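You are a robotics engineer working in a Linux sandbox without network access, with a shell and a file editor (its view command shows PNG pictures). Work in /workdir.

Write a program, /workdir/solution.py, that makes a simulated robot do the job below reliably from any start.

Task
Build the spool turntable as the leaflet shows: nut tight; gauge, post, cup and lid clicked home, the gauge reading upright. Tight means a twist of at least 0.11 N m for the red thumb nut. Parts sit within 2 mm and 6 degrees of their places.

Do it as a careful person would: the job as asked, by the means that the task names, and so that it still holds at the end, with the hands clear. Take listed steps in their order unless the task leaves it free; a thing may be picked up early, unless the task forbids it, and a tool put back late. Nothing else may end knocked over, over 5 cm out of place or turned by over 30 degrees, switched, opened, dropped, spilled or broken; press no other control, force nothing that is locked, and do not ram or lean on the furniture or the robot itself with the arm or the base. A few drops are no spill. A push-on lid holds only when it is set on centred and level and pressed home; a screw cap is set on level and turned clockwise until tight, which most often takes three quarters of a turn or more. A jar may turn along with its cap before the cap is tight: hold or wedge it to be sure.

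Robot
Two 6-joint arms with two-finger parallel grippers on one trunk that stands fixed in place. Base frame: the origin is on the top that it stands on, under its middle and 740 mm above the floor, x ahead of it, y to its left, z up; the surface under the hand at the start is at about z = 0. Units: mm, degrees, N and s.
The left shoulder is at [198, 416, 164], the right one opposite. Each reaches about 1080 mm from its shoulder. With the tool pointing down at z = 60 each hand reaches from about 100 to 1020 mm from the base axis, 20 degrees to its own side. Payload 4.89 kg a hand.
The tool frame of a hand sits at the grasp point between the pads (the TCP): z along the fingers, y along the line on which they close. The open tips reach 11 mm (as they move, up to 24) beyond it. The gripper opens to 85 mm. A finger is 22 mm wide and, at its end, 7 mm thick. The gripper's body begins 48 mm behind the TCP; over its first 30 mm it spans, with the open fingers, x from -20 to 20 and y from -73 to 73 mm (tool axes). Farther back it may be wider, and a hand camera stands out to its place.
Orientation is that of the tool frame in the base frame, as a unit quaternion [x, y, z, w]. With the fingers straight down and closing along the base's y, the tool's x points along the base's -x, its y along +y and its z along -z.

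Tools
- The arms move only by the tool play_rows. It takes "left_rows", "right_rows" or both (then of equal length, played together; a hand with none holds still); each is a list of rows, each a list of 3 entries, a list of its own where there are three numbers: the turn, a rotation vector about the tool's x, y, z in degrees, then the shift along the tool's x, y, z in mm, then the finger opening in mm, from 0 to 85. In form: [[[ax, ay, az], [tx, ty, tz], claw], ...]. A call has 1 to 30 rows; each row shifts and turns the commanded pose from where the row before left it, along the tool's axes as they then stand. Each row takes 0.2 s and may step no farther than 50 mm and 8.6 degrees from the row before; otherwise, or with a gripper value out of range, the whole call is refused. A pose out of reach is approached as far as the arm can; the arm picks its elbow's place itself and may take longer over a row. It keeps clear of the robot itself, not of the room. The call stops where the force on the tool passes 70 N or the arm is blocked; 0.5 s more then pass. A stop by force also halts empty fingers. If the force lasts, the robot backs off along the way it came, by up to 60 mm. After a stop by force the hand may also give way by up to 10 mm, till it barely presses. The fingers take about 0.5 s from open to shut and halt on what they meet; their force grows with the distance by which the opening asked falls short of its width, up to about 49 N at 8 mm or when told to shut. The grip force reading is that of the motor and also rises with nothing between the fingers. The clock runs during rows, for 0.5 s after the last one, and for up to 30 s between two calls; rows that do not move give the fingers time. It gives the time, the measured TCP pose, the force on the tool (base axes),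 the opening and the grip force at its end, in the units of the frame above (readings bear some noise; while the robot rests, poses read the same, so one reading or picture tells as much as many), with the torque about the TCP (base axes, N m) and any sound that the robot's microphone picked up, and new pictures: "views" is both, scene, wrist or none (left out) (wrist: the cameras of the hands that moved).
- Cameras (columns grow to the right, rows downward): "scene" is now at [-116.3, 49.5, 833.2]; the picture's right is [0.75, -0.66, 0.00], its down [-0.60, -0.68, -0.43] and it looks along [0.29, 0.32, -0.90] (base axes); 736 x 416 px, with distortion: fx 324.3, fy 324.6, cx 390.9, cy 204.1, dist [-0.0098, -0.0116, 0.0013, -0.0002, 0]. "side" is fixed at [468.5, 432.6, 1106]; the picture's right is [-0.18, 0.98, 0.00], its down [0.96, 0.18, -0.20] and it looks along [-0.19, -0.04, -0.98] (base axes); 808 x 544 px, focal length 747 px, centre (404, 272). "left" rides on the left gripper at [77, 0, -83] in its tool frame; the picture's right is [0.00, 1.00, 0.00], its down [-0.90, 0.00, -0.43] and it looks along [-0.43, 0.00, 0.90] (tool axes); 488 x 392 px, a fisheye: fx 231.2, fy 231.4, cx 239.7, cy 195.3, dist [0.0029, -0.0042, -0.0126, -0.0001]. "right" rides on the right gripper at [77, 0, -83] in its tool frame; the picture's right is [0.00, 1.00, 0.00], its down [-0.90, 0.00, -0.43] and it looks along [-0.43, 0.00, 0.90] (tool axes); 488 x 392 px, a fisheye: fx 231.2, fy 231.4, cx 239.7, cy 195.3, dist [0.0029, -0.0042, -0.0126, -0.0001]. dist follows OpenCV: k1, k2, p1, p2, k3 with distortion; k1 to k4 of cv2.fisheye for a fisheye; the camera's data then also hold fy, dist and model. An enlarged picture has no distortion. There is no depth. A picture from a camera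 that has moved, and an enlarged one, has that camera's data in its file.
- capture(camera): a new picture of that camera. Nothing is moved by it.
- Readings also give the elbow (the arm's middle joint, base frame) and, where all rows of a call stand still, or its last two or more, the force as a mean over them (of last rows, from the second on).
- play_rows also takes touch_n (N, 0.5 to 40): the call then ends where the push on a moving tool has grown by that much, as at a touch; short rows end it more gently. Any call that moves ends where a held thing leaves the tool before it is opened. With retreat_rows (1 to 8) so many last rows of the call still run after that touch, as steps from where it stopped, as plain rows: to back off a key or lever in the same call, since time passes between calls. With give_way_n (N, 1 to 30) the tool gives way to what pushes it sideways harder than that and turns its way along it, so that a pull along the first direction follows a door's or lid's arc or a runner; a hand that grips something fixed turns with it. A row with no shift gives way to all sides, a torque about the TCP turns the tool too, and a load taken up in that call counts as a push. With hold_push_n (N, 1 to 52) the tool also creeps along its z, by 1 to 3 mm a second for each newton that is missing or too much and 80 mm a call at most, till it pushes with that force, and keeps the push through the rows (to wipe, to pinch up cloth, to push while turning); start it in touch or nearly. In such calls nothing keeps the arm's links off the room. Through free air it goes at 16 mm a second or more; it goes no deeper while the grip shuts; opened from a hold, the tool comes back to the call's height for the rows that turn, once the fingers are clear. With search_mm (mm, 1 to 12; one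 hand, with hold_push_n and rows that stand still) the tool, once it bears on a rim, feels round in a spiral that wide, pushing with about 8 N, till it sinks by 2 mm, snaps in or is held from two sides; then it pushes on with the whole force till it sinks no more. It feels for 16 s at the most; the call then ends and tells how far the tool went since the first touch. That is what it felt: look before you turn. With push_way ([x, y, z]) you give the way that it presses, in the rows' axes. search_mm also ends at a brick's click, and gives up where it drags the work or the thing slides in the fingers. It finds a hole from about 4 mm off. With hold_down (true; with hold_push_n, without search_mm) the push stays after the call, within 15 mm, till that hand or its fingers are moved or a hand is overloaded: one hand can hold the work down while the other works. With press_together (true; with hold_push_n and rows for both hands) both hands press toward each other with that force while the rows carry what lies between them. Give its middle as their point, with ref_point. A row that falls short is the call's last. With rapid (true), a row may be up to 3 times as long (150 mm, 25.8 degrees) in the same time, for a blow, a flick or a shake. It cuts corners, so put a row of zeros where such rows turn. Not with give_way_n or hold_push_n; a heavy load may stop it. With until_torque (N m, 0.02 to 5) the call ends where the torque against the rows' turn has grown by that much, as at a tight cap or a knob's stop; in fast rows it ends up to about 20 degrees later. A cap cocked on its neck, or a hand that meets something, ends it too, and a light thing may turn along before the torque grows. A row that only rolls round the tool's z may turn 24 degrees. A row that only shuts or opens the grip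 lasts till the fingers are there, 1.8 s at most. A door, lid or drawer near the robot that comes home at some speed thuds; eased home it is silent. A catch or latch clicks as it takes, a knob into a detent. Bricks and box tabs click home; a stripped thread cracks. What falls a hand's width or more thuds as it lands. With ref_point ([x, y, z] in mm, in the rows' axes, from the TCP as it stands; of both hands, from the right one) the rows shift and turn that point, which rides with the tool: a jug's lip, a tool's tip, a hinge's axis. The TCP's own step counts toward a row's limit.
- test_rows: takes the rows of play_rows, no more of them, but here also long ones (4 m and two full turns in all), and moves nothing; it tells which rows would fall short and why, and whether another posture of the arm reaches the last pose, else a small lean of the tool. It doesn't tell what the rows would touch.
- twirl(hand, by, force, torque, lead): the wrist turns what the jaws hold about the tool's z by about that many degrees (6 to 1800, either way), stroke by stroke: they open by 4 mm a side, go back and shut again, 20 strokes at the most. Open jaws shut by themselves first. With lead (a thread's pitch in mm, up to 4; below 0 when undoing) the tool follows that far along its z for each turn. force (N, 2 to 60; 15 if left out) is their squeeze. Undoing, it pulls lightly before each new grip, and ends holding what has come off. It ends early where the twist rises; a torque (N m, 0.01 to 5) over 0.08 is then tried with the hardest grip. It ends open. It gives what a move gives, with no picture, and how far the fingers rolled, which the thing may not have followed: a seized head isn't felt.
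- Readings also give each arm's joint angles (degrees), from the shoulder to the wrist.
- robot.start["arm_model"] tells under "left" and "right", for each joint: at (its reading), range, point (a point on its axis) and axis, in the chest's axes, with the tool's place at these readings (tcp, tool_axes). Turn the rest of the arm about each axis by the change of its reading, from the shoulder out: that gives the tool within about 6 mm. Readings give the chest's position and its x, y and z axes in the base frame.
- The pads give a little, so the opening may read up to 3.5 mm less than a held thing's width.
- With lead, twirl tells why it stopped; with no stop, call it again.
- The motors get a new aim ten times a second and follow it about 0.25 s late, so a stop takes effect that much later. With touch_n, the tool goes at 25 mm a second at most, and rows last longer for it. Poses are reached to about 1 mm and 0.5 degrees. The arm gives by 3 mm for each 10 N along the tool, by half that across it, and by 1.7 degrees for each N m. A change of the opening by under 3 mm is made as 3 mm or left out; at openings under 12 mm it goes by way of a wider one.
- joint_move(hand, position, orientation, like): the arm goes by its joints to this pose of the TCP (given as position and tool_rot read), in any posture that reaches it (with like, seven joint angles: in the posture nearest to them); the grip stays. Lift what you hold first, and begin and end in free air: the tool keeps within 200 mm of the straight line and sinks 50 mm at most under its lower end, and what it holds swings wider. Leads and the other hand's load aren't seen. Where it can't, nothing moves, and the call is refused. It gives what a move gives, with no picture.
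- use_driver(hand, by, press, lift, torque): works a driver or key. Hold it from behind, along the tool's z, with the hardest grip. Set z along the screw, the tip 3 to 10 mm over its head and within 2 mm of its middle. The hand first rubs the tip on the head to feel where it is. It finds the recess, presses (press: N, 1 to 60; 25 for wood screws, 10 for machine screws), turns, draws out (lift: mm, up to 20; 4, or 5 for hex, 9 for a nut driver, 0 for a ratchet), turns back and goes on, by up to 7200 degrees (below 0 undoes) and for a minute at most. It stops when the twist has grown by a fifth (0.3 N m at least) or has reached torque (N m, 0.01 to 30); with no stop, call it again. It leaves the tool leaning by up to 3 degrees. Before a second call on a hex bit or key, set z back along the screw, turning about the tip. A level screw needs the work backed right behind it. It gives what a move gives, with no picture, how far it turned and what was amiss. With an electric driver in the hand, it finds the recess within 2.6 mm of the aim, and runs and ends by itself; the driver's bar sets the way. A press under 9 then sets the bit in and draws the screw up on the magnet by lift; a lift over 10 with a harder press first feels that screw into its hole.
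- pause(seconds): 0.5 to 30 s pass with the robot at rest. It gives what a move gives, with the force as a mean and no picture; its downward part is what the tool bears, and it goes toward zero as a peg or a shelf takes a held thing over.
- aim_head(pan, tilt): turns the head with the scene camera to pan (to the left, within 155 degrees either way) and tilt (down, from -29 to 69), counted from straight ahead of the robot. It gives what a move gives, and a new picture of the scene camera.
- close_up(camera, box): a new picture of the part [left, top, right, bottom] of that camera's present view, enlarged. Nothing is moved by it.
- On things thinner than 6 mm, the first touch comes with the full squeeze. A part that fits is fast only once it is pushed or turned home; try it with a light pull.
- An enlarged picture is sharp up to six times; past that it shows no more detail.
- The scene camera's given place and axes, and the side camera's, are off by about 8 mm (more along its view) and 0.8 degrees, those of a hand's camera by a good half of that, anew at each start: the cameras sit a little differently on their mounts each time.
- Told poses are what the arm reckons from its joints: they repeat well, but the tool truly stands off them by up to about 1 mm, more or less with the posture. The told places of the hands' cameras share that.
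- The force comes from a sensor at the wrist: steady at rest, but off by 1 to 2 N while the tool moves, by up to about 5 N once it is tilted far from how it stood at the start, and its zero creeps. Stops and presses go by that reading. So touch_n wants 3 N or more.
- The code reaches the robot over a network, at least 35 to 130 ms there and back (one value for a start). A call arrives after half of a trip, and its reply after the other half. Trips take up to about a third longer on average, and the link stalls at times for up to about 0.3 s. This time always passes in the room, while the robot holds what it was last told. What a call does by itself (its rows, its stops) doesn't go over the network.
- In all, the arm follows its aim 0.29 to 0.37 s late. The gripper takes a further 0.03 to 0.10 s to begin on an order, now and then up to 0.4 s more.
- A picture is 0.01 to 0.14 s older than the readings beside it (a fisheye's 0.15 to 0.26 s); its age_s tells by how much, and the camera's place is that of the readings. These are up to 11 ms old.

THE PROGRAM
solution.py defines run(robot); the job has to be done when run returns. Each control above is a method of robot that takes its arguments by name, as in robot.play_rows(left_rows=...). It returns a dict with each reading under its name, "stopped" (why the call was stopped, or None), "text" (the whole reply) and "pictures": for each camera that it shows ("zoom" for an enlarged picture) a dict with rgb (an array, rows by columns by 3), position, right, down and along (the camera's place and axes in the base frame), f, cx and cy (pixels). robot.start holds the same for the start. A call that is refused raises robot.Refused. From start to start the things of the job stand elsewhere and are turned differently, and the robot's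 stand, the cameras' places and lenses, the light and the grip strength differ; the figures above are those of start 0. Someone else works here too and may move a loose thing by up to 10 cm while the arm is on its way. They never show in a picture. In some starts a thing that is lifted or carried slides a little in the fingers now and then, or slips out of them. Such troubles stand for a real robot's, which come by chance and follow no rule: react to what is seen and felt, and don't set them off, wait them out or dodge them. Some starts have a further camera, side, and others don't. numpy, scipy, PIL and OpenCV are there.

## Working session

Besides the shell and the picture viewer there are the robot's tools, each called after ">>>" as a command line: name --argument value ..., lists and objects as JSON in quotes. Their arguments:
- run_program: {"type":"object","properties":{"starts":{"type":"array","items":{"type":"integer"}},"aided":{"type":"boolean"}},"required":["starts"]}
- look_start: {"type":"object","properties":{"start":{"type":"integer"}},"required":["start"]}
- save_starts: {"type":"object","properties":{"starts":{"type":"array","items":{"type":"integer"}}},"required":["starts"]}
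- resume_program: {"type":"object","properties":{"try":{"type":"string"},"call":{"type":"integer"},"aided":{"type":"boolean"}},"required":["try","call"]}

Start 0 reads:
time_s: 0.0
left_position: [207.7, 918.7, 253.4]
left_tool_rot: [0.0, 1.0, 0.0, 0.0]
left_ft_force: [0.0, 0.0, 0.0]
left_wrist_torque: [0.0, 0.0, 0.0]
left_width: 85.2
left_gripper_force: 0.0
left_joint angles: [-88.5, 2.9, 0.0, 100.8, 103.7, 90.0, -88.5]
left_elbow: [67.9, 441.0, 588.0]
right_position: [385.3, 49.0, 311.7]
right_tool_rot: [0.0, 1.0, 0.0, 0.001]
right_ft_force: [0.0, 0.0, 0.0]
right_wrist_torque: [0.0, 0.0, 0.0]
right_width: 85.2
right_gripper_force: 0.0
right_joint angles: [41.7, 8.6, 0.0, 85.9, 94.6, 90.0, 41.7]
right_elbow: [103.0, -372.1, 584.1]
chest position: [-0.1, 0.1, 164.1]
chest axes: [[1.0, -0.0004, 0.0], [0.0004, 1.0, 0.0], [0.0, 0.0, 1.0]]
head pan, tilt: [48.6, 64.4]
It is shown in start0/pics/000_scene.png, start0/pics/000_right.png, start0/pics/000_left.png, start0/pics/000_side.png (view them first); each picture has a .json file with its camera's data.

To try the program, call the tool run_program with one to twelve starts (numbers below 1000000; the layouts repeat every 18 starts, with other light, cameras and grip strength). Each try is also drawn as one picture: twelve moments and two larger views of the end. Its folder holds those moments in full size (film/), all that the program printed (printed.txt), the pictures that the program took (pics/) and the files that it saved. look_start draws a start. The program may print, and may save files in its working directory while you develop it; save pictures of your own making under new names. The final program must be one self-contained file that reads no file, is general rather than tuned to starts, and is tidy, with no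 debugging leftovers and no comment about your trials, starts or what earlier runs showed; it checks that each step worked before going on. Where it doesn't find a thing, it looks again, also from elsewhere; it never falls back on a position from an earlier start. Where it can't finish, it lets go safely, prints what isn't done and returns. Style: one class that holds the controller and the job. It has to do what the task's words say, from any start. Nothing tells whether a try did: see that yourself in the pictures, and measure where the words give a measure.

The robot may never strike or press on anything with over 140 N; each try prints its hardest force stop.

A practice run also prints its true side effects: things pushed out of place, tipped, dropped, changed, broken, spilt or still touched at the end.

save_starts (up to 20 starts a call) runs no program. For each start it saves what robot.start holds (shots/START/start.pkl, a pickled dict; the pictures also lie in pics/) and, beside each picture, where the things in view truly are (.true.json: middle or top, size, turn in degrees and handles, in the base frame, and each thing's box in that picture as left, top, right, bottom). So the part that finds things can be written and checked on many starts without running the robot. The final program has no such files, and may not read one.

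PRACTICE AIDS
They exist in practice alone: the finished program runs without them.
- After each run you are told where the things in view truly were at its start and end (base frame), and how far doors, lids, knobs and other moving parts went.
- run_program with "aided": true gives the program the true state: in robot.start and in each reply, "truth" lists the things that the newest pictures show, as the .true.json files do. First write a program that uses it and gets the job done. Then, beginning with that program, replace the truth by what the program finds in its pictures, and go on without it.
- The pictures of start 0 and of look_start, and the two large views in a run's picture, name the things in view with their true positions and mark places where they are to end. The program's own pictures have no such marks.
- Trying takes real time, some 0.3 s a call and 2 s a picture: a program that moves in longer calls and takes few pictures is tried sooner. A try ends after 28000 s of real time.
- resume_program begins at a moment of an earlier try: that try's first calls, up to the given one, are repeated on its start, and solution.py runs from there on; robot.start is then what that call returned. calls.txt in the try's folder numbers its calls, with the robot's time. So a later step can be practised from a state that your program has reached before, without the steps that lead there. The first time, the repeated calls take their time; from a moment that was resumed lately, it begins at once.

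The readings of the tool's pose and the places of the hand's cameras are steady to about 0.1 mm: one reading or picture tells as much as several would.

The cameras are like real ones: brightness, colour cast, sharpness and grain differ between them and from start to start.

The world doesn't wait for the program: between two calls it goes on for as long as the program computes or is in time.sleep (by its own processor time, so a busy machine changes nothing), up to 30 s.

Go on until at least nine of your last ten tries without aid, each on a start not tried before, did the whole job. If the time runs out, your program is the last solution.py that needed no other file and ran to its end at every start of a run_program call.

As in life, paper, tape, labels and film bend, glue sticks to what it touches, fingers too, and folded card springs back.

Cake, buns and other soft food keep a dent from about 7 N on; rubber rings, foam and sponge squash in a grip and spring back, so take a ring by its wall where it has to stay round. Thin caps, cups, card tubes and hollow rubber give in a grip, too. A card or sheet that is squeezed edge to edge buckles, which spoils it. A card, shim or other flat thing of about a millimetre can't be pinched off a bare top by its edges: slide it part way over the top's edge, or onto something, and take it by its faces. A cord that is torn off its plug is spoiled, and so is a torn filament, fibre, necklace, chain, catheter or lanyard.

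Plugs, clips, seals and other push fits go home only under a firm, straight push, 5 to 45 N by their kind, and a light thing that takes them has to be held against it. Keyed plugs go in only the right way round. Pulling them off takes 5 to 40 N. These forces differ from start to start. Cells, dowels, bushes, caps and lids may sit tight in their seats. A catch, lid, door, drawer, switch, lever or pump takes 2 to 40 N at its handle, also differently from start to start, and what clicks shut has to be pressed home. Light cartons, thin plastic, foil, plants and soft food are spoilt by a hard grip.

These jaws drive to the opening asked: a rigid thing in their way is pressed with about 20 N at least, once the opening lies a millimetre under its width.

```bash
cd /workdir; ls -laR . | head -60; cat start0/pics/*.json; nproc; free -g; python3 -c "import sys,cv2,numpy,scipy;print(sys.version,cv2.__version__,numpy.__version__,scipy.__version__)"
```

```text
.:
total 16
drwxr-xr-x  4 agent agent 4096 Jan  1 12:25 .
drwxr-xr-x 22 root  root  4096 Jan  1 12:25 ..
drwxr-xr-x  2 agent agent 4096 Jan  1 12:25 pics
drwxr-xr-x  3 agent agent 4096 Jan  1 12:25 start0

./pics:
total 8
drwxr-xr-x 2 agent agent 4096 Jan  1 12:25 .
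drwxr-xr-x 4 agent agent 4096 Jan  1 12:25 ..

./start0:
total 12
drwxr-xr-x 3 agent agent 4096 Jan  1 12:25 .
drwxr-xr-x 4 agent agent 4096 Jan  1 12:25 ..
drwxr-xr-x 2 agent agent 4096 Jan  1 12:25 pics

./start0/pics:
total 1628
drwxr-xr-x 2 agent agent   4096 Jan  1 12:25 .
drwxr-xr-x 3 agent agent   4096 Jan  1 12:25 ..
-rw-r--r-- 1 agent agent    271 Jan  1  1970 000_left.json
-rw-r--r-- 1 agent agent 224861 Jan  1  1970 000_left.png
-rw-r--r-- 1 agent agent    269 Jan  1  1970 000_right.json
-rw-r--r-- 1 agent agent 261061 Jan  1  1970 000_right.png
-rw-r--r-- 1 agent agent    275 Jan  1  1970 000_scene.json
-rw-r--r-- 1 agent agent 467551 Jan  1  1970 000_scene.png
-rw-r--r-- 1 agent agent    196 Jan  1  1970 000_side.json
-rw-r--r-- 1 agent agent 681743 Jan  1  1970 000_side.png
{"position": [130.3, 916.9, 336.2], "right": [0.0014, 1.0, 0.0001], "down": [0.9023, -0.0012, 0.4313], "along": [0.4313, -0.0004, -0.9023], "f": 231.2, "cx": 239.7, "cy": 195.3, "fy": 231.4, "dist": [0.0029, -0.0042, -0.0126, -0.0001], "model": "fisheye", "age_s": 0.175}{"position": [307.5, 48.8, 394.2], "right": [0.0012, 1.0, 0.0008], "down": [0.9018, -0.0014, 0.4322], "along": [0.4322, 0.0001, -0.9018], "f": 231.2, "cx": 239.7, "cy": 195.3, "fy": 231.4, "dist": [0.0029, -0.0042, -0.0126, -0.0001], "model": "fisheye", "age_s": 0.182}{"position": [-116.3, 49.5, 833.2], "right": [0.7496, -0.6619, 0.0], "down": [-0.5968, -0.6758, -0.4326], "along": [0.2863, 0.3243, -0.9016], "f": 324.3, "cx": 390.9, "cy": 204.1, "fy": 324.6, "dist": [-0.0098, -0.0116, 0.0013, -0.0002, 0], "model": "radial", "age_s": 0.054}{"position": [468.5, 432.6, 1106.0], "right": [-0.1819, 0.9833, 0.0], "down": [0.9643, 0.1784, -0.1955], "along": [-0.1922, -0.0356, -0.9807], "f": 747.3, "cx": 404.0, "cy": 272.0, "age_s":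 0.113}2
               total        used        free      shared  buff/cache   available
Mem:               3           0           3           0           0           3
Swap:              0           0           0
3.13.15 (main, Aug  5 2026, 12:25:43) [GCC 15.3.0] 4.12.0 2.3.5 1.16.1
```

View /workdir/start0/pics/000_scene.png

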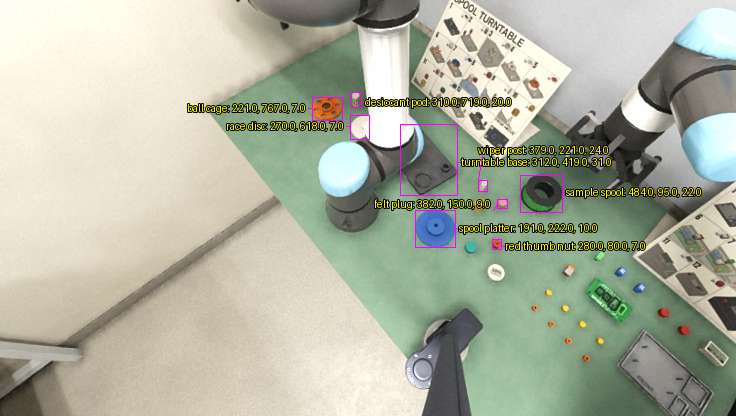

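View /workdir/start0/pics/000_right.png

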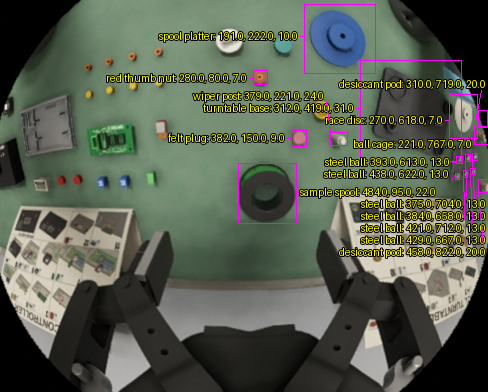

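View /workdir/start0/pics/000_left.png

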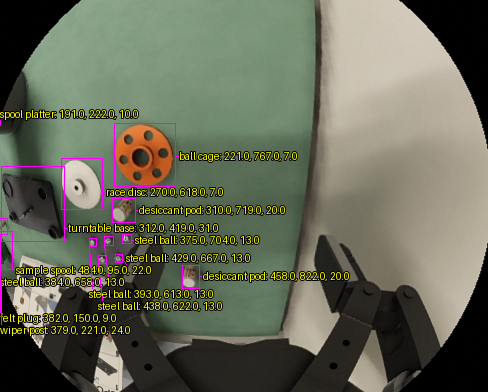

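View /workdir/start0/pics/000_side.png

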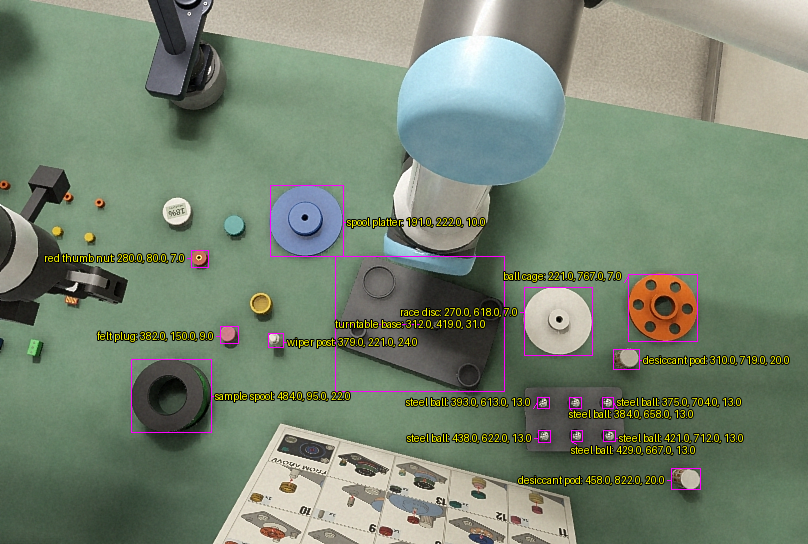

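>>> save_starts --starts '[0,1,2,3,4,5,6,7,8,9,10,11,12,13,14,15,16,17]'

```text
shots/0: start.pkl, pics/000_scene.true.json, pics/000_right.true.json, pics/000_left.true.json, pics/000_side.true.json
shots/1: start.pkl, pics/000_scene.true.json, pics/000_right.true.json, pics/000_left.true.json, pics/000_side.true.json
shots/2: start.pkl, pics/000_scene.true.json, pics/000_right.true.json, pics/000_left.true.json, pics/000_side.true.json
shots/3: start.pkl, pics/000_scene.true.json, pics/000_right.true.json, pics/000_left.true.json, pics/000_side.true.json
shots/4: start.pkl, pics/000_scene.true.json, pics/000_right.true.json, pics/000_left.true.json, pics/000_side.true.json
shots/5: start.pkl, pics/000_scene.true.json, pics/000_right.true.json, pics/000_left.true.json, pics/000_side.true.json
shots/6: start.pkl, pics/000_scene.true.json, pics/000_right.true.json, pics/000_left.true.json, pics/000_side.true.json
shots/7: start.pkl, pics/000_scene.true.json, pics/000_right.true.json, pics/000_left.true.json, pics/000_side.true.json
shots/8: start.pkl, pics/000_scene.true.json, pics/000_right.true.json, pics/000_left.true.json, pics/000_side.true.json
shots/9: start.pkl, pics/000_scene.true.json, pics/000_right.true.json, pics/000_left.true.json, pics/000_side.true.json
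shots/10: start.pkl, pics/000_scene.true.json, pics/000_right.true.json, pics/000_left.true.json, pics/000_side.true.json
shots/11: start.pkl, pics/000_scene.true.json, pics/000_right.true.json, pics/000_left.true.json, pics/000_side.true.json
shots/12: start.pkl, pics/000_scene.true.json, pics/000_right.true.json, pics/000_left.true.json, pics/000_side.true.json
shots/13: start.pkl, pics/000_scene.true.json, pics/000_right.true.json, pics/000_left.true.json, pics/000_side.true.json
shots/14: start.pkl, pics/000_scene.true.json, pics/000_right.true.json, pics/000_left.true.json, pics/000_side.true.json
shots/15: start.pkl, pics/000_scene.true.json, pics/000_right.true.json, pics/000_left.true.json, pics/000_side.true.json
shots/16: start.pkl, pics/000_scene.true.json, pics/000_right.true.json, pics/000_left.true.json, pics/000_side.true.json
shots/17: start.pkl, pics/000_scene.true.json, pics/000_right.true.json, pics/000_left.true.json, pics/000_side.true.json
```

```bash
cd /workdir; ls shots/0 shots/0/pics; cat shots/0/pics/000_side.true.json; echo; cat shots/0/pics/000_right.true.json; echo; python3 -c "
import pickle,numpy as np
s=pickle.load(open('shots/0/start.pkl','rb'))
for k,v in s.items():
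    if k=='pictures':
        for c,p in v.items(): print(c,{a:(b if a!='rgb' else b.shape) for a,b in p.items()})
    else: print(k,':',v)
"
```

```text
shots/0:
pics
start.pkl

shots/0/pics:
000_left.json
000_left.png
000_left.true.json
000_right.json
000_right.png
000_right.true.json
000_scene.json
000_scene.png
000_scene.true.json
000_side.json
000_side.png
000_side.true.json
{"time_s": 0.0, "things": [{"name": "turntable base", "centre": [312.0, 419.0, 31.0], "size": [220.0, 140.0, 62.0], "yaw": -98.0, "tilt": 0, "foot_top_z": [0.0, 62.0], "box": [335, 256, 504, 391]}, {"name": "race disc", "centre": [270.0, 618.0, 7.0], "size": [100.0, 100.0, 14.0], "yaw": -88.0, "tilt": 0, "foot_top_z": [0.0, 14.0], "box": [524, 287, 592, 355]}, {"name": "ball cage", "centre": [221.0, 767.0, 7.0], "size": [100.0, 100.0, 14.0], "yaw": -84.0, "tilt": 0, "foot_top_z": [0.0, 15.0], "box": [628, 274, 697, 341]}, {"name": "spool platter", "centre": [191.0, 222.0, 10.0], "size": [110.0, 110.0, 19.0], "yaw": -85.0, "tilt": 0, "foot_top_z": [0.0, 19.0], "box": [270, 185, 343, 256]}, {"name": "sample spool", "centre": [484.0, 95.0, 22.0], "size": [100.0, 100.0, 44.0], "yaw": -75.0, "tilt": 0, "foot_top_z": [0.0, 44.0], "box": [131, 359, 211, 432]}, {"name": "steel ball", "centre": [375.0, 704.0, 13.0], "size": [16.0, 16.0, 16.0], "yaw": -79.0, "tilt": 0, "foot_top_z": [5.0, 21.0], "box": [602, 397, 613, 408]}, {"name": "steel ball", "centre": [384.0, 658.0, 13.0], "size": [16.0, 16.0, 16.0], "yaw": -79.0, "tilt": 0, "foot_top_z": [5.0, 21.0], "box": [569, 397, 581, 408]}, {"name": "steel ball", "centre": [393.0, 613.0, 13.0], "size": [16.0, 16.0, 16.0], "yaw": -79.0, "tilt": 0, "foot_top_z": [5.0, 21.0], "box": [537, 397, 549, 408]}, {"name": "steel ball", "centre": [421.0, 712.0, 13.0], "size":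 [16.0, 16.0, 16.0], "yaw": -79.0, "tilt": 0, "foot_top_z": [5.0, 21.0], "box": [603, 430, 615, 441]}, {"name": "steel ball", "centre": [429.0, 667.0, 13.0], "size": [16.0, 16.0, 16.0], "yaw": -79.0, "tilt": 0, "foot_top_z": [5.0, 21.0], "box": [571, 430, 582, 441]}, {"name": "steel ball", "centre": [438.0, 622.0, 13.0], "size": [16.0, 16.0, 16.0], "yaw": -79.0, "tilt": 0, "foot_top_z": [5.0, 21.0], "box": [538, 430, 550, 442]}, {"name": "felt plug", "centre": [382.0, 150.0, 9.0], "size": [22.0, 22.0, 18.0], "yaw": -109.0, "tilt": 0, "foot_top_z": [0.0, 18.0], "box": [220, 326, 238, 343]}, {"name": "desiccant pod", "centre": [310.0, 719.0, 20.0], "size": [26.0, 26.0, 40.0], "yaw": -82.0, "tilt": 0, "foot_top_z": [0.0, 40.0], "box": [613, 349, 639, 369]}, {"name": "desiccant pod", "centre": [458.0, 822.0, 20.0], "size": [26.0, 26.0, 40.0], "yaw": -83.0, "tilt": 0, "foot_top_z": [0.0, 40.0], "box": [671, 468, 700, 489]}, {"name": "red thumb nut", "centre": [280.0, 80.0, 7.0], "size": [22.0, 22.0, 13.0], "yaw": -100.0, "tilt": 0, "foot_top_z": [0.0, 13.0], "box": [191, 250, 208, 267]}, {"name": "wiper post", "centre": [379.0, 221.0, 24.0], "size": [16.0, 16.0, 47.0], "yaw": -108.0, "tilt": 0, "foot_top_z": [0.0, 47.0], "box": [268, 333, 283, 347]}]}
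{"time_s": 0.0, "things": [{"name": "turntable base", "centre": [312.0, 419.0, 31.0], "size": [220.0, 140.0, 62.0], "yaw": -98.0, "tilt": 0, "foot_top_z": [0.0, 62.0], "box": [360, 60, 461, 161]}, {"name": "race disc", "centre": [270.0, 618.0, 7.0], "size": [100.0, 100.0, 14.0], "yaw": -88.0, "tilt": 0, "foot_top_z": [0.0, 14.0], "box": [449, 94, 477, 138]}, {"name": "ball cage", "centre": [221.0, 767.0, 7.0], "size": [100.0, 100.0, 14.0], "yaw": -84.0, "tilt": 0, "foot_top_z": [0.0, 15.0], "box": [478, 110, 487, 126]}, {"name": "spool platter", "centre": [191.0, 222.0, 10.0], "size": [110.0, 110.0, 19.0], "yaw": -85.0, "tilt": 0, "foot_top_z": [0.0, 19.0], "box": [304, 4, 375, 73]}, {"name": "sample spool", "centre": [484.0, 95.0, 22.0], "size": [100.0, 100.0, 44.0], "yaw": -75.0, "tilt": 0, "foot_top_z": [0.0, 44.0], "box": [238, 163, 296, 223]}, {"name": "steel ball", "centre": [375.0, 704.0, 13.0], "size": [16.0, 16.0, 16.0], "yaw": -79.0, "tilt": 0, "foot_top_z": [5.0, 21.0], "box": [472, 153, 477, 160]}, {"name": "steel ball", "centre": [384.0, 658.0, 13.0], "size": [16.0, 16.0, 16.0], "yaw": -79.0, "tilt": 0, "foot_top_z": [5.0, 21.0], "box": [465, 154, 470, 161]}, {"name": "steel ball", "centre": [393.0, 613.0, 13.0], "size": [16.0, 16.0, 16.0], "yaw": -79.0, "tilt": 0, "foot_top_z": [5.0, 21.0], "box": [456, 156, 462, 163]}, {"name": "steel ball", "centre": [421.0, 712.0, 13.0], "size": [16.0, 16.0, 16.0], "yaw": -79.0, "tilt": 0, "foot_top_z": [5.0, 21.0], "box": [470, 168, 475, 174]}, {"name": "steel ball", "centre": [429.0, 667.0, 13.0], "size": [16.0, 16.0, 16.0], "yaw": -79.0, "tilt": 0, "foot_top_z": [5.0, 21.0], "box": [463, 170, 467, 177]}, {"name": "steel ball", "centre": [438.0, 622.0, 13.0], "size": [16.0, 16.0, 16.0], "yaw": -79.0, "tilt": 0, "foot_top_z":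 [5.0, 21.0], "box": [455, 173, 459, 179]}, {"name": "felt plug", "centre": [382.0, 150.0, 9.0], "size": [22.0, 22.0, 18.0], "yaw": -109.0, "tilt": 0, "foot_top_z": [0.0, 18.0], "box": [291, 130, 306, 146]}, {"name": "desiccant pod", "centre": [310.0, 719.0, 20.0], "size": [26.0, 26.0, 40.0], "yaw": -82.0, "tilt": 0, "foot_top_z": [0.0, 40.0], "box": [474, 127, 488, 144]}, {"name": "desiccant pod", "centre": [458.0, 822.0, 20.0], "size": [26.0, 26.0, 40.0], "yaw": -83.0, "tilt": 0, "foot_top_z": [0.0, 40.0], "box": [478, 179, 489, 192]}, {"name": "red thumb nut", "centre": [280.0, 80.0, 7.0], "size": [22.0, 22.0, 13.0], "yaw": -100.0, "tilt": 0, "foot_top_z": [0.0, 13.0], "box": [253, 70, 267, 84]}, {"name": "wiper post", "centre": [379.0, 221.0, 24.0], "size": [16.0, 16.0, 47.0], "yaw": -108.0, "tilt": 0, "foot_top_z": [0.0, 47.0], "box": [330, 132, 347, 145]}]}
stopped : None
text : time_s: 0.0
left_position: [207.7, 918.7, 253.4]
left_tool_rot: [0.0, 1.0, 0.0, 0.0]
left_ft_force: [0.0, 0.0, 0.0]
left_wrist_torque: [0.0, 0.0, 0.0]
left_width: 85.2
left_gripper_force: 0.0
left_joint angles: [-88.5, 2.9, 0.0, 100.8, 103.7, 90.0, -88.5]
left_elbow: [67.9, 441.0, 588.0]
right_position: [385.3, 49.0, 311.7]
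right_tool_rot: [0.0, 1.0, 0.0, 0.001]
right_ft_force: [0.0, 0.0, 0.0]
right_wrist_torque: [0.0, 0.0, 0.0]
right_width: 85.2
right_gripper_force: 0.0
right_joint angles: [41.7, 8.6, 0.0, 85.9, 94.6, 90.0, 41.7]
right_elbow: [103.0, -372.1, 584.1]
chest position: [-0.1, 0.1, 164.1]
chest axes: [[1.0, -0.0004, 0.0], [0.0004, 1.0, 0.0], [0.0, 0.0, 1.0]]
head pan, tilt: [48.6, 64.4]
time_s : 0.0
left_position : [207.7, 918.7, 253.4]
left_tool_rot : [0.0, 1.0, 0.0, 0.0]
left_ft_force : [0.0, 0.0, 0.0]
left_wrist_torque : [0.0, 0.0, 0.0]
left_width : 85.2
left_gripper_force : 0.0
left_joint angles : [-88.5, 2.9, 0.0, 100.8, 103.7, 90.0, -88.5]
left_elbow : [67.9, 441.0, 588.0]
right_position : [385.3, 49.0, 311.7]
right_tool_rot : [0.0, 1.0, 0.0, 0.001]
right_ft_force : [0.0, 0.0, 0.0]
right_wrist_torque : [0.0, 0.0, 0.0]
right_width : 85.2
right_gripper_force : 0.0
right_joint angles : [41.7, 8.6, 0.0, 85.9, 94.6, 90.0, 41.7]
right_elbow : [103.0, -372.1, 584.1]
chest position : [-0.1, 0.1, 164.1]
chest axes : [[1.0, -0.0004, 0.0], [0.0004, 1.0, 0.0], [0.0, 0.0, 1.0]]
head pan, tilt : [48.6, 64.4]
scene {'position': array([-116.3,   49.5,  833.2]), 'right': array([ 0.7496, -0.6619,  0.    ]), 'down': array([-0.5968, -0.6758, -0.4326]), 'along': array([ 0.2863,  0.3243, -0.9016]), 'f': 324.3, 'cx': 390.9, 'cy': 204.1, 'fy': 324.6, 'dist': array([-0.0098, -0.0116,  0.0013, -0.0002,  0.    ]), 'model': 'radial', 'age_s': 0.054, 'rgb': (416, 736, 3)}
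right {'position': array([307.5,  48.8, 394.2]), 'right': array([1.2e-03, 1.0e+00, 8.0e-04]), 'down': array([ 0.9018, -0.0014,  0.4322]), 'along': array([ 4.322e-01,  1.000e-04, -9.018e-01]), 'f': 231.2, 'cx': 239.7, 'cy': 195.3, 'fy': 231.4, 'dist': array([ 0.0029, -0.0042, -0.0126, -0.0001]), 'model': 'fisheye', 'age_s': 0.182, 'rgb': (392, 488, 3)}
left {'position': array([130.3, 916.9, 336.2]), 'right': array([1.4e-03, 1.0e+00, 1.0e-04]), 'down': array([ 0.9023, -0.0012,  0.4313]), 'along': array([ 4.313e-01, -4.000e-04, -9.023e-01]), 'f': 231.2, 'cx': 239.7, 'cy': 195.3, 'fy': 231.4, 'dist': array([ 0.0029, -0.0042, -0.0126, -0.0001]), 'model': 'fisheye', 'age_s': 0.175, 'rgb': (392, 488, 3)}
side {'position': array([ 468.5,  432.6, 1106. ]), 'right': array([-0.1819,  0.9833,  0.    ]), 'down': array([ 0.9643,  0.1784, -0.1955]), 'along': array([-0.1922, -0.0356, -0.9807]), 'f': 747.3, 'cx': 404.0, 'cy': 272.0, 'age_s': 0.113, 'rgb': (544, 808, 3)}
arm_model : {'left': {'at': [-88.46, 2.92, 0.0, 100.83, 103.75, 90.0, -88.47], 'range': [[-170.0, 170.0], [-95.0, 112.0], [0.0, 0.0], [2.0, 164.0], [-66.0, 273.0], [-170.0, 170.0], [-175.0, 175.0]], 'point': [[60.0, 420.0, 0.0], [197.9, 416.3, 0.0], [197.9, 416.3, 0.0], [67.6, 441.5, 424.5], [77.8, 822.1, 331.3], [204.8, 818.7, 331.3], [207.4, 918.6, 231.3]], 'axis': [[0.0, 0.0, -1.0], [-0.9996, 0.0268, 0.0], [0.0, 0.0, 0.0], [-0.9996, 0.0268, 0.0], [0.9996, -0.0268, 0.0], [0.0268, 0.9996, 0.0], [-0.0001, 0.0, 1.0]], 'slides': [False, False, False, False, False, False, False], 'tcp': [207.5, 918.7, 89.3], 'tool_axes': [[-1.0, 0.0002, -0.0001], [0.0002, 1.0, 0.0], [0.0001, 0.0, -1.0]]}, 'right': {'at': [41.7, 8.64, 0.0, 85.86, 94.58, 90.03, 41.7], 'range': [[-170.0, 170.0], [-95.0, 112.0], [0.0, 0.0], [2.0, 164.0], [-66.0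, 273.0], [-170.0, 170.0], [-175.0, 175.0]], 'point': [[60.0, -420.0, 0.0], [-31.8, -317.0, 0.0], [-31.8, -317.0, 0.0], [103.0, -372.3, 420.2], [394.8, -112.3, 389.4], [310.3, -17.5, 389.4], [385.1, 49.1, 289.5]], 'axis': [[0.0, 0.0, 1.0], [-0.6652, 0.7466, 0.0], [0.0, 0.0, 0.0], [-0.6652, 0.7466, 0.0], [0.6652, -0.7466, 0.0], [-0.7466, -0.6652, -0.0012], [0.0012, 0.0005, -1.0]], 'slides': [False, False, False, False, False, False, False], 'tcp': [385.3, 49.1, 147.5], 'tool_axes': [[-1.0, 0.0, -0.0012], [0.0, 1.0, 0.0005], [0.0012, 0.0005, -1.0]]}}
```

```bash
cd /workdir; python3 - <<'E'
import json,glob,pickle
for i in range(18):
    s=pickle.load(open(f'shots/{i}/start.pkl','rb'))
    th={}
    for f in glob.glob(f'shots/{i}/pics/*.true.json'):
        for t in json.load(open(f))['things']:
            th[(t['name'],tuple(t['centre']))]=t
    print('==',i,list(s['pictures']),s['left_position'],s['right_position'],s['head pan, tilt'],s['chest position'], s['arm_model']['left']['point'][0])
    print('  ','; '.join(f"{k[0]} {k[1][0]:.0f},{k[1][1]:.0f} y{t['yaw']:.0f}" for k,t in sorted(th.items())))
E
python3 - <<'E'
from PIL import Image
ims=[Image.open(f'/workdir/shots/{i}/pics/000_scene.png') for i in range(18)]
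print([i.size for i in ims])
for k in range(2):
    W=Image.new('RGB',(736*3,416*3))
    for j in range(9):
        W.paste(ims[k*9+j],((j%3)*736,(j//3)*416))
    W.save(f'/tmp/sc{k}.png')
E
```

```text
== 0 ['scene', 'right', 'left', 'side'] [207.7, 918.7, 253.4] [385.3, 49.0, 311.7] [48.6, 64.4] [-0.1, 0.1, 164.1] [60.0, 420.0, 0.0]
   ball cage 221,767 y-84; desiccant pod 310,719 y-82; desiccant pod 458,822 y-83; felt plug 382,150 y-109; race disc 270,618 y-88; red thumb nut 280,80 y-100; sample spool 484,95 y-75; spool platter 191,222 y-85; steel ball 375,704 y-79; steel ball 384,658 y-79; steel ball 393,613 y-79; steel ball 421,712 y-79; steel ball 429,667 y-79; steel ball 438,622 y-79; turntable base 312,419 y-98; wiper post 379,221 y-108
== 1 ['scene', 'right', 'left', 'side'] [208.5, 911.3, 325.1] [472.0, 52.3, 244.5] [40.0, 62.2] [0.0, -0.0, 164.1] [60.0, 420.0, 0.0]
   ball cage 173,758 y-72; desiccant pod 281,774 y-85; desiccant pod 454,779 y-120; felt plug 357,237 y-76; race disc 188,628 y-89; red thumb nut 73,134 y-69; sample spool 463,147 y-107; spool platter 143,231 y-92; steel ball 278,620 y-92; steel ball 280,666 y-92; steel ball 282,711 y-92; steel ball 324,618 y-92; steel ball 326,664 y-92; steel ball 328,710 y-92; turntable base 258,436 y-102; wiper post 305,271 y-79
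== 2 ['scene', 'right', 'left', 'side'] [207.9, 921.2, 274.5] [560.8, 1.6, 322.7] [31.6, 63.8] [-0.0, -0.1, 163.9] [60.0, 420.0, 0.0]
   ball cage 149,802 y-58; desiccant pod 222,686 y-72; desiccant pod 262,836 y-91; felt plug 342,293 y-77; race disc 100,644 y-107; red thumb nut 160,149 y-92; sample spool 420,126 y-116; spool platter 60,285 y-114; steel ball 280,625 y-97; steel ball 286,670 y-97; steel ball 291,716 y-97; steel ball 326,619 y-97; steel ball 331,665 y-97; steel ball 337,711 y-97; turntable base 252,443 y-81; wiper post 216,247 y-85
== 3 ['scene', 'right', 'left', 'side'] [208.4, 911.7, 337.9] [473.7, 25.0, 313.4] [35.5, 52.8] [0.1, 0.1, 164.1] [60.0, 420.0, 0.0]
   ball cage 169,762 y-101; desiccant pod 276,811 y-96; desiccant pod 581,754 y-64; felt plug 476,223 y-75; race disc 241,625 y-103; red thumb nut 163,118 y-58; sample spool 523,111 y-56; spool platter 189,225 y-107; steel ball 387,694 y-84; steel ball 393,648 y-84; steel ball 398,602 y-84; steel ball 433,699 y-84; steel ball 438,653 y-84; steel ball 443,607 y-84; turntable base 298,423 y-91; wiper post 360,247 y-122
== 4 ['scene', 'right', 'left', 'side'] [207.8, 919.6, 239.3] [474.6, 21.2, 304.4] [34.8, 56.3] [-0.0, -0.2, 164.0] [60.0, 420.0, 0.0]
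   ball cage 123,778 y-77; desiccant pod 240,707 y-63; desiccant pod 411,717 y-78; felt plug 294,166 y-103; race disc 72,627 y-119; red thumb nut 9,235 y-92; sample spool 403,112 y-128; spool platter 188,217 y-89; steel ball 300,621 y-90; steel ball 300,667 y-90; steel ball 301,713 y-90; steel ball 346,621 y-90; steel ball 346,667 y-90; steel ball 347,713 y-90; turntable base 210,419 y-92; wiper post 296,268 y-69
== 5 ['scene', 'right', 'left', 'side'] [207.3, 922.0, 264.8] [383.1, 63.1, 341.7] [26.7, 56.9] [-0.0, -0.2, 163.9] [60.0, 420.0, 0.0]
   ball cage 281,787 y-83; desiccant pod 333,692 y-68; desiccant pod 526,749 y-126; felt plug 470,208 y-112; race disc 188,629 y-107; red thumb nut 128,221 y-100; sample spool 490,94 y-71; spool platter 289,229 y-98; steel ball 395,607 y-99; steel ball 402,653 y-99; steel ball 410,698 y-99; steel ball 441,600 y-99; steel ball 448,645 y-99; steel ball 455,691 y-99; turntable base 306,430 y-98; wiper post 478,303 y-52
== 6 ['scene', 'right', 'left', 'side'] [390.4, 544.8, 335.2] [473.1, 36.9, 309.8] [34.4, 60.0] [0.0, 0.0, 164.2] [60.0, 420.0, 0.0]
   ball cage 203,775 y-89; desiccant pod 333,808 y-94; desiccant pod 457,825 y-95; felt plug 447,232 y-60; race disc 294,643 y-90; red thumb nut 329,258 y-93; sample spool 499,82 y-100; spool platter 229,238 y-103; steel ball 394,668 y-89; steel ball 394,714 y-89; steel ball 395,622 y-89; steel ball 440,668 y-89; steel ball 440,714 y-89; steel ball 441,622 y-89; turntable base 312,441 y-80; wiper post 370,263 y-76
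== 7 ['scene', 'right', 'left', 'side'] [208.0, 913.4, 314.5] [465.8, 92.3, 280.5] [47.6, 57.1] [-0.1, -0.2, 164.0] [60.0, 420.0, 0.0]
   ball cage 131,770 y-64; desiccant pod 243,779 y-76; desiccant pod 426,739 y-74; felt plug 391,313 y-92; race disc 81,553 y-96; red thumb nut 108,125 y-59; sample spool 433,120 y-123; spool platter 98,248 y-115; steel ball 312,699 y-85; steel ball 316,653 y-85; steel ball 320,607 y-85; steel ball 358,703 y-85; steel ball 362,657 y-85; steel ball 366,611 y-85; turntable base 283,423 y-92; wiper post 257,223 y-86
== 8 ['scene', 'right', 'left', 'side'] [207.6, 922.6, 295.5] [472.6, 44.7, 252.8] [34.5, 51.7] [-0.1, 0.0, 164.0] [60.0, 420.0, 0.0]
   ball cage 194,764 y-97; desiccant pod 309,804 y-65; desiccant pod 397,816 y-101; felt plug 532,230 y-63; race disc 255,624 y-92; red thumb nut 165,238 y-63; sample spool 467,117 y-82; spool platter 285,223 y-92; steel ball 373,628 y-94; steel ball 376,674 y-94; steel ball 380,720 y-94; steel ball 419,625 y-94; steel ball 422,671 y-94; steel ball 426,717 y-94; turntable base 309,429 y-110; wiper post 456,323 y-111
== 9 ['scene', 'right', 'left', 'side'] [207.8, 920.2, 337.9] [386.7, 37.6, 338.3] [54.4, 66.5] [-0.0, 0.1, 163.8] [60.0, 420.0, 0.0]
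   ball cage 105,785 y-56; desiccant pod 233,825 y-101; desiccant pod 302,801 y-53; felt plug 250,166 y-58; race disc 114,621 y-96; red thumb nut 140,164 y-87; sample spool 424,142 y-90; spool platter 66,285 y-83; steel ball 286,605 y-100; steel ball 294,650 y-100; steel ball 302,696 y-100; steel ball 332,597 y-100; steel ball 339,643 y-100; steel ball 347,688 y-100; turntable base 272,415 y-94; wiper post 275,240 y-68
== 10 ['scene', 'right', 'left', 'side'] [207.4, 921.0, 278.9] [474.6, 20.6, 254.4] [53.4, 57.5] [0.1, -0.0, 164.0] [60.0, 420.0, 0.0]
   ball cage 213,780 y-98; desiccant pod 409,821 y-107; desiccant pod 506,718 y-122; felt plug 367,271 y-95; race disc 211,620 y-92; red thumb nut 152,129 y-82; sample spool 471,110 y-102; spool platter 266,234 y-94; steel ball 383,611 y-100; steel ball 391,656 y-100; steel ball 400,702 y-100; steel ball 428,603 y-100; steel ball 437,648 y-100; steel ball 445,694 y-100; turntable base 303,426 y-97; wiper post 414,341 y-118
== 11 ['scene', 'right', 'left', 'side'] [207.9, 915.6, 289.3] [474.2, 20.2, 300.0] [52.9, 56.3] [0.0, 0.0, 164.0] [60.0, 420.0, 0.0]
   ball cage 170,781 y-44; desiccant pod 197,664 y-101; desiccant pod 279,785 y-105; felt plug 274,207 y-117; race disc 88,546 y-103; red thumb nut 159,106 y-89; sample spool 376,106 y-82; spool platter 90,280 y-85; steel ball 284,699 y-89; steel ball 285,607 y-89; steel ball 285,653 y-89; steel ball 330,699 y-89; steel ball 331,607 y-89; steel ball 331,653 y-89; turntable base 251,424 y-96; wiper post 296,272 y-107
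== 12 ['scene', 'right', 'left', 'side'] [206.6, 924.6, 290.7] [472.2, 46.2, 277.6] [34.6, 60.0] [0.1, 0.0, 164.1] [60.0, 420.0, 0.0]
   ball cage 145,778 y-101; desiccant pod 258,818 y-85; desiccant pod 386,763 y-67; felt plug 265,197 y-112; race disc 156,640 y-72; red thumb nut 86,120 y-102; sample spool 367,108 y-79; spool platter 97,222 y-86; steel ball 271,625 y-90; steel ball 271,671 y-90; steel ball 271,717 y-90; steel ball 317,625 y-90; steel ball 317,671 y-90; steel ball 317,717 y-90; turntable base 249,432 y-69; wiper post 234,273 y-85
== 13 ['scene', 'right', 'left', 'side'] [415.1, 472.2, 331.7] [384.8, 53.0, 333.4] [37.0, 59.1] [0.0, -0.1, 164.2] [60.0, 420.0, 0.0]
   ball cage 221,777 y-110; desiccant pod 372,777 y-108; desiccant pod 546,712 y-70; felt plug 393,282 y-122; race disc 245,628 y-90; red thumb nut 375,191 y-101; sample spool 531,105 y-103; spool platter 175,286 y-99; steel ball 375,706 y-82; steel ball 381,660 y-82; steel ball 388,614 y-82; steel ball 421,712 y-82; steel ball 427,666 y-82; steel ball 433,621 y-82; turntable base 366,432 y-96; wiper post 405,230 y-75
== 14 ['scene', 'right', 'left', 'side'] [208.0, 915.8, 251.7] [387.4, 27.8, 320.4] [37.7, 65.1] [-0.0, -0.0, 164.0] [60.0, 420.0, 0.0]
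   ball cage 129,770 y-74; desiccant pod 220,694 y-94; desiccant pod 250,814 y-106; felt plug 223,165 y-85; race disc 85,593 y-79; red thumb nut 191,81 y-66; sample spool 363,102 y-107; spool platter 80,228 y-100; steel ball 288,607 y-95; steel ball 292,653 y-95; steel ball 296,699 y-95; steel ball 334,603 y-95; steel ball 338,649 y-95; steel ball 342,695 y-95; turntable base 242,417 y-90; wiper post 226,243 y-122
== 15 ['scene', 'right', 'left', 'side'] [348.8, 491.7, 253.9] [471.9, 51.6, 257.1] [46.1, 51.7] [-0.1, -0.1, 164.0] [60.0, 420.0, 0.0]
   ball cage 245,808 y-53; desiccant pod 390,802 y-78; desiccant pod 456,817 y-73; felt plug 424,200 y-80; race disc 218,659 y-98; red thumb nut 161,268 y-55; sample spool 430,108 y-107; spool platter 287,227 y-83; steel ball 381,702 y-79; steel ball 390,656 y-79; steel ball 399,611 y-79; steel ball 426,710 y-79; steel ball 435,665 y-79; steel ball 444,620 y-79; turntable base 295,429 y-103; wiper post 434,370 y-116
== 16 ['scene', 'right', 'left', 'side'] [207.8, 915.9, 311.5] [560.8, 12.0, 309.1] [46.5, 65.3] [-0.2, 0.2, 164.1] [60.0, 420.0, 0.0]
   ball cage 88,755 y-80; desiccant pod 288,798 y-110; desiccant pod 467,688 y-115; felt plug 302,189 y-57; race disc 66,595 y-121; red thumb nut 3,174 y-71; sample spool 419,111 y-90; spool platter 183,224 y-94; steel ball 289,691 y-74; steel ball 302,647 y-74; steel ball 315,603 y-74; steel ball 334,704 y-74; steel ball 346,660 y-74; steel ball 359,616 y-74; turntable base 243,418 y-82; wiper post 316,259 y-60
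== 17 ['scene', 'right', 'left', 'side'] [207.5, 912.1, 311.3] [467.9, 78.4, 271.0] [50.5, 55.0] [-0.1, 0.2, 163.9] [60.0, 420.0, 0.0]
   ball cage 139,654 y-72; desiccant pod 273,727 y-119; desiccant pod 326,839 y-118; felt plug 466,257 y-108; race disc 275,630 y-90; red thumb nut 229,131 y-62; sample spool 520,126 y-93; spool platter 291,222 y-85; steel ball 372,716 y-86; steel ball 375,670 y-86; steel ball 378,624 y-86; steel ball 417,719 y-86; steel ball 421,673 y-86; steel ball 424,627 y-86; turntable base 311,438 y-102; wiper post 432,365 y-75
[(736, 416), (736, 416), (736, 416), (736, 416), (736, 416), (736, 416), (736, 416), (736, 416), (736, 416), (736, 416), (736, 416), (736, 416), (736, 416), (736, 416), (736, 416), (736, 416), (736, 416), (736, 416)]
```

View /tmp/sc0.png

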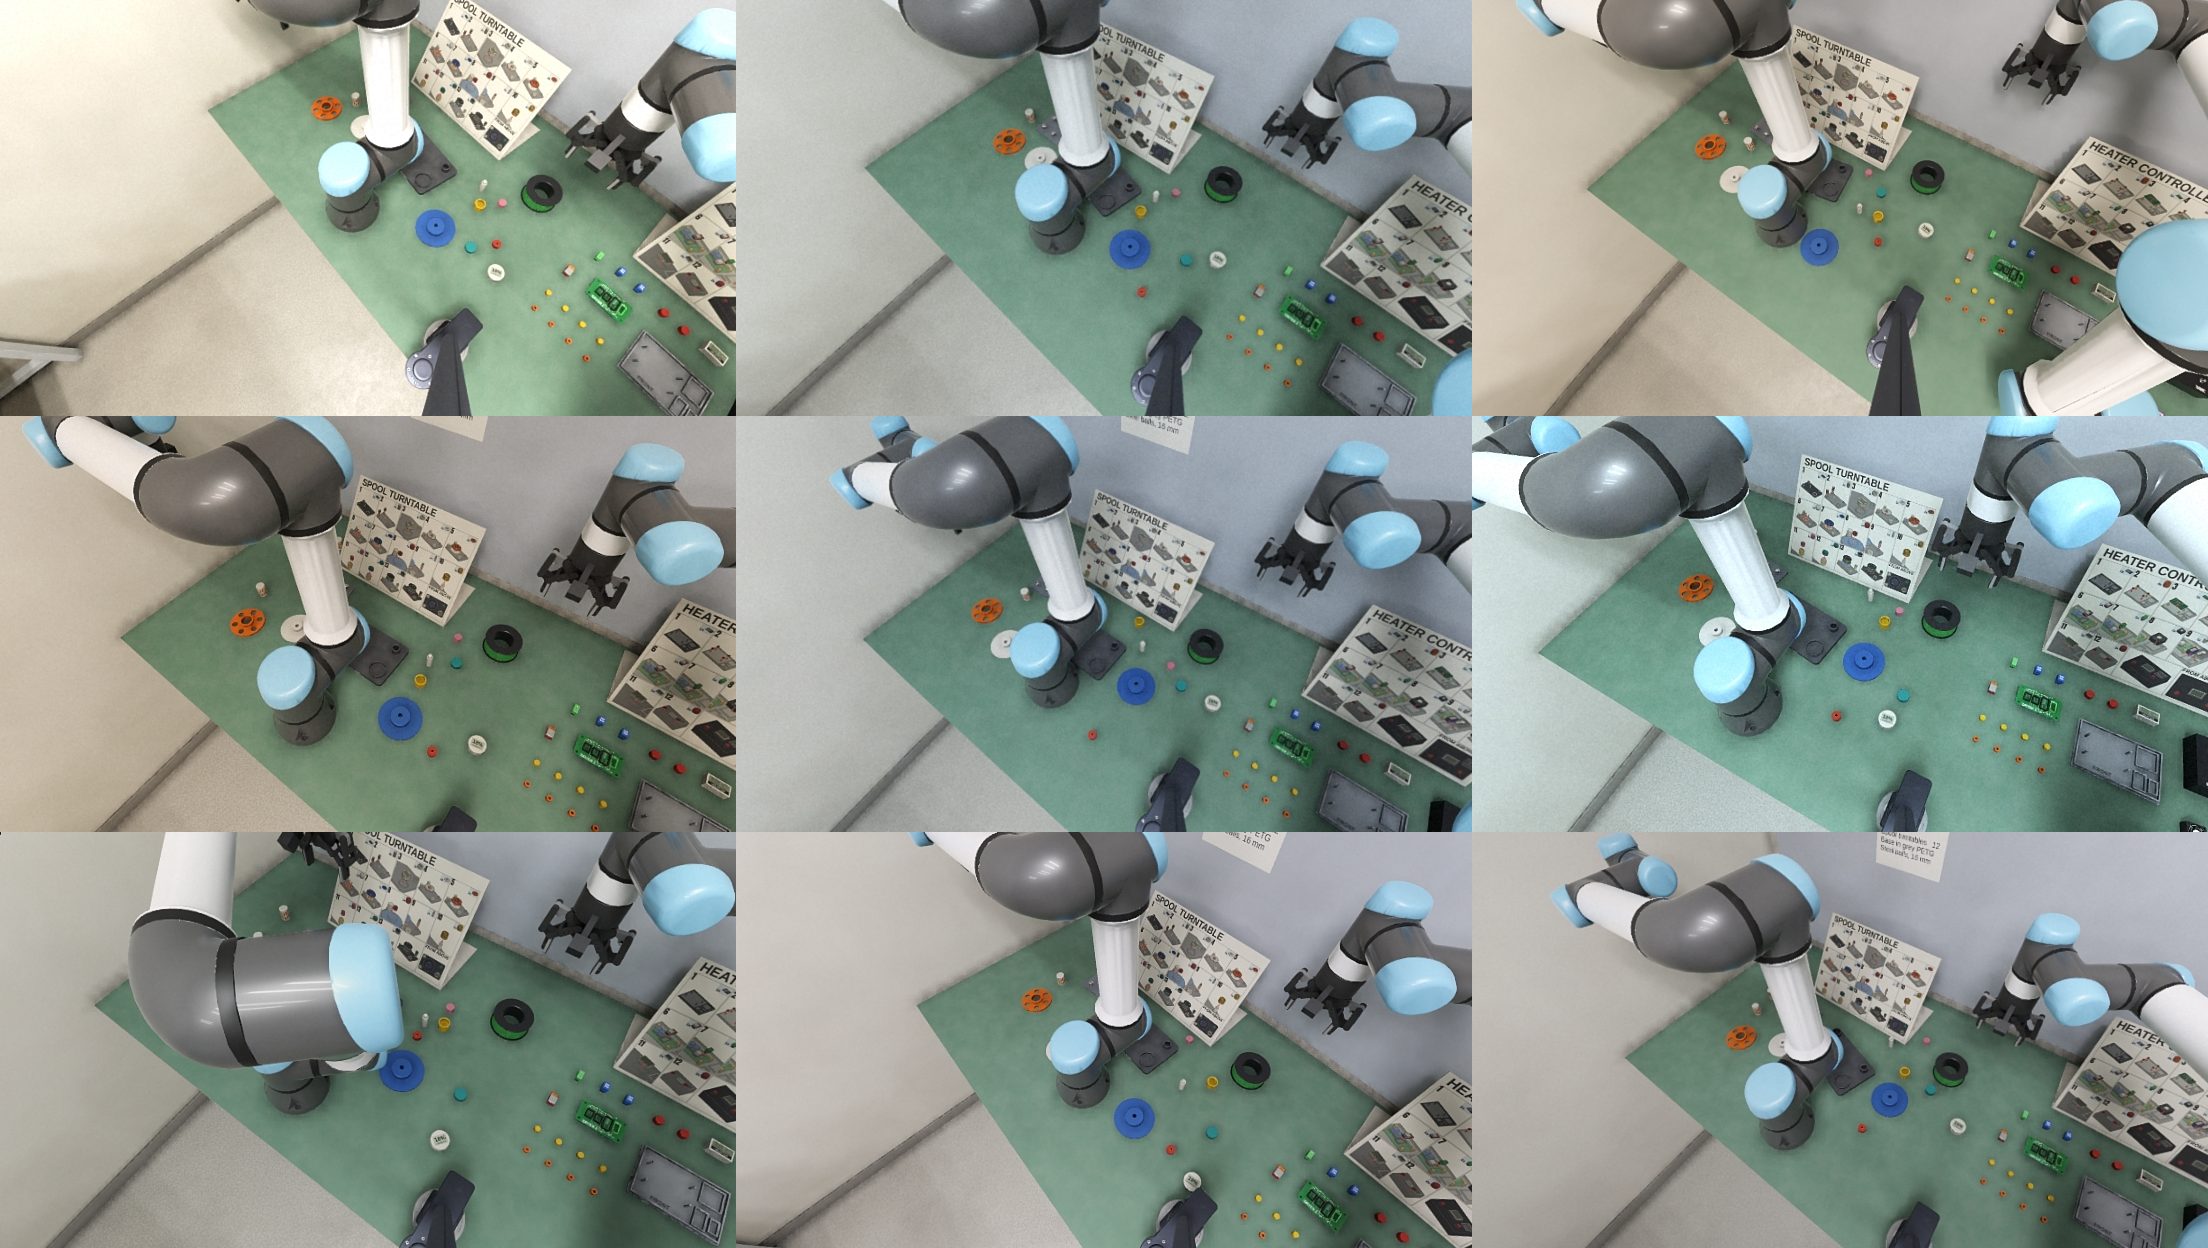

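```bash
cd /workdir; cat > solution.py <<'E'
import numpy as np
from PIL import Image
def run(robot):
    print([k for k in robot.start])
    print(robot.start.get('truth'))
    r=robot.close_up(camera='scene',box=[400,0,600,170])
    print(r['text']); 
    for k,p in r['pictures'].items(): print(k,{a:(b if a!='rgb' else b.shape) for a,b in p.items()})
    r=robot.aim_head(pan=25,tilt=45)
    r=robot.close_up(camera='side',box=[130,170,400,440])
    r=robot.close_up(camera='side',box=[320,230,520,410])
    r=robot.close_up(camera='side',box=[500,250,720,500])
    r=robot.close_up(camera='right',box=[200,20,400,220])
    for k,p in r['pictures'].items(): print(k,{a:(b if a!='rgb' else b.shape) for a,b in p.items()})
    print(r.get('truth'))
    print(dir(robot))
E
```

```text
(no output)
```

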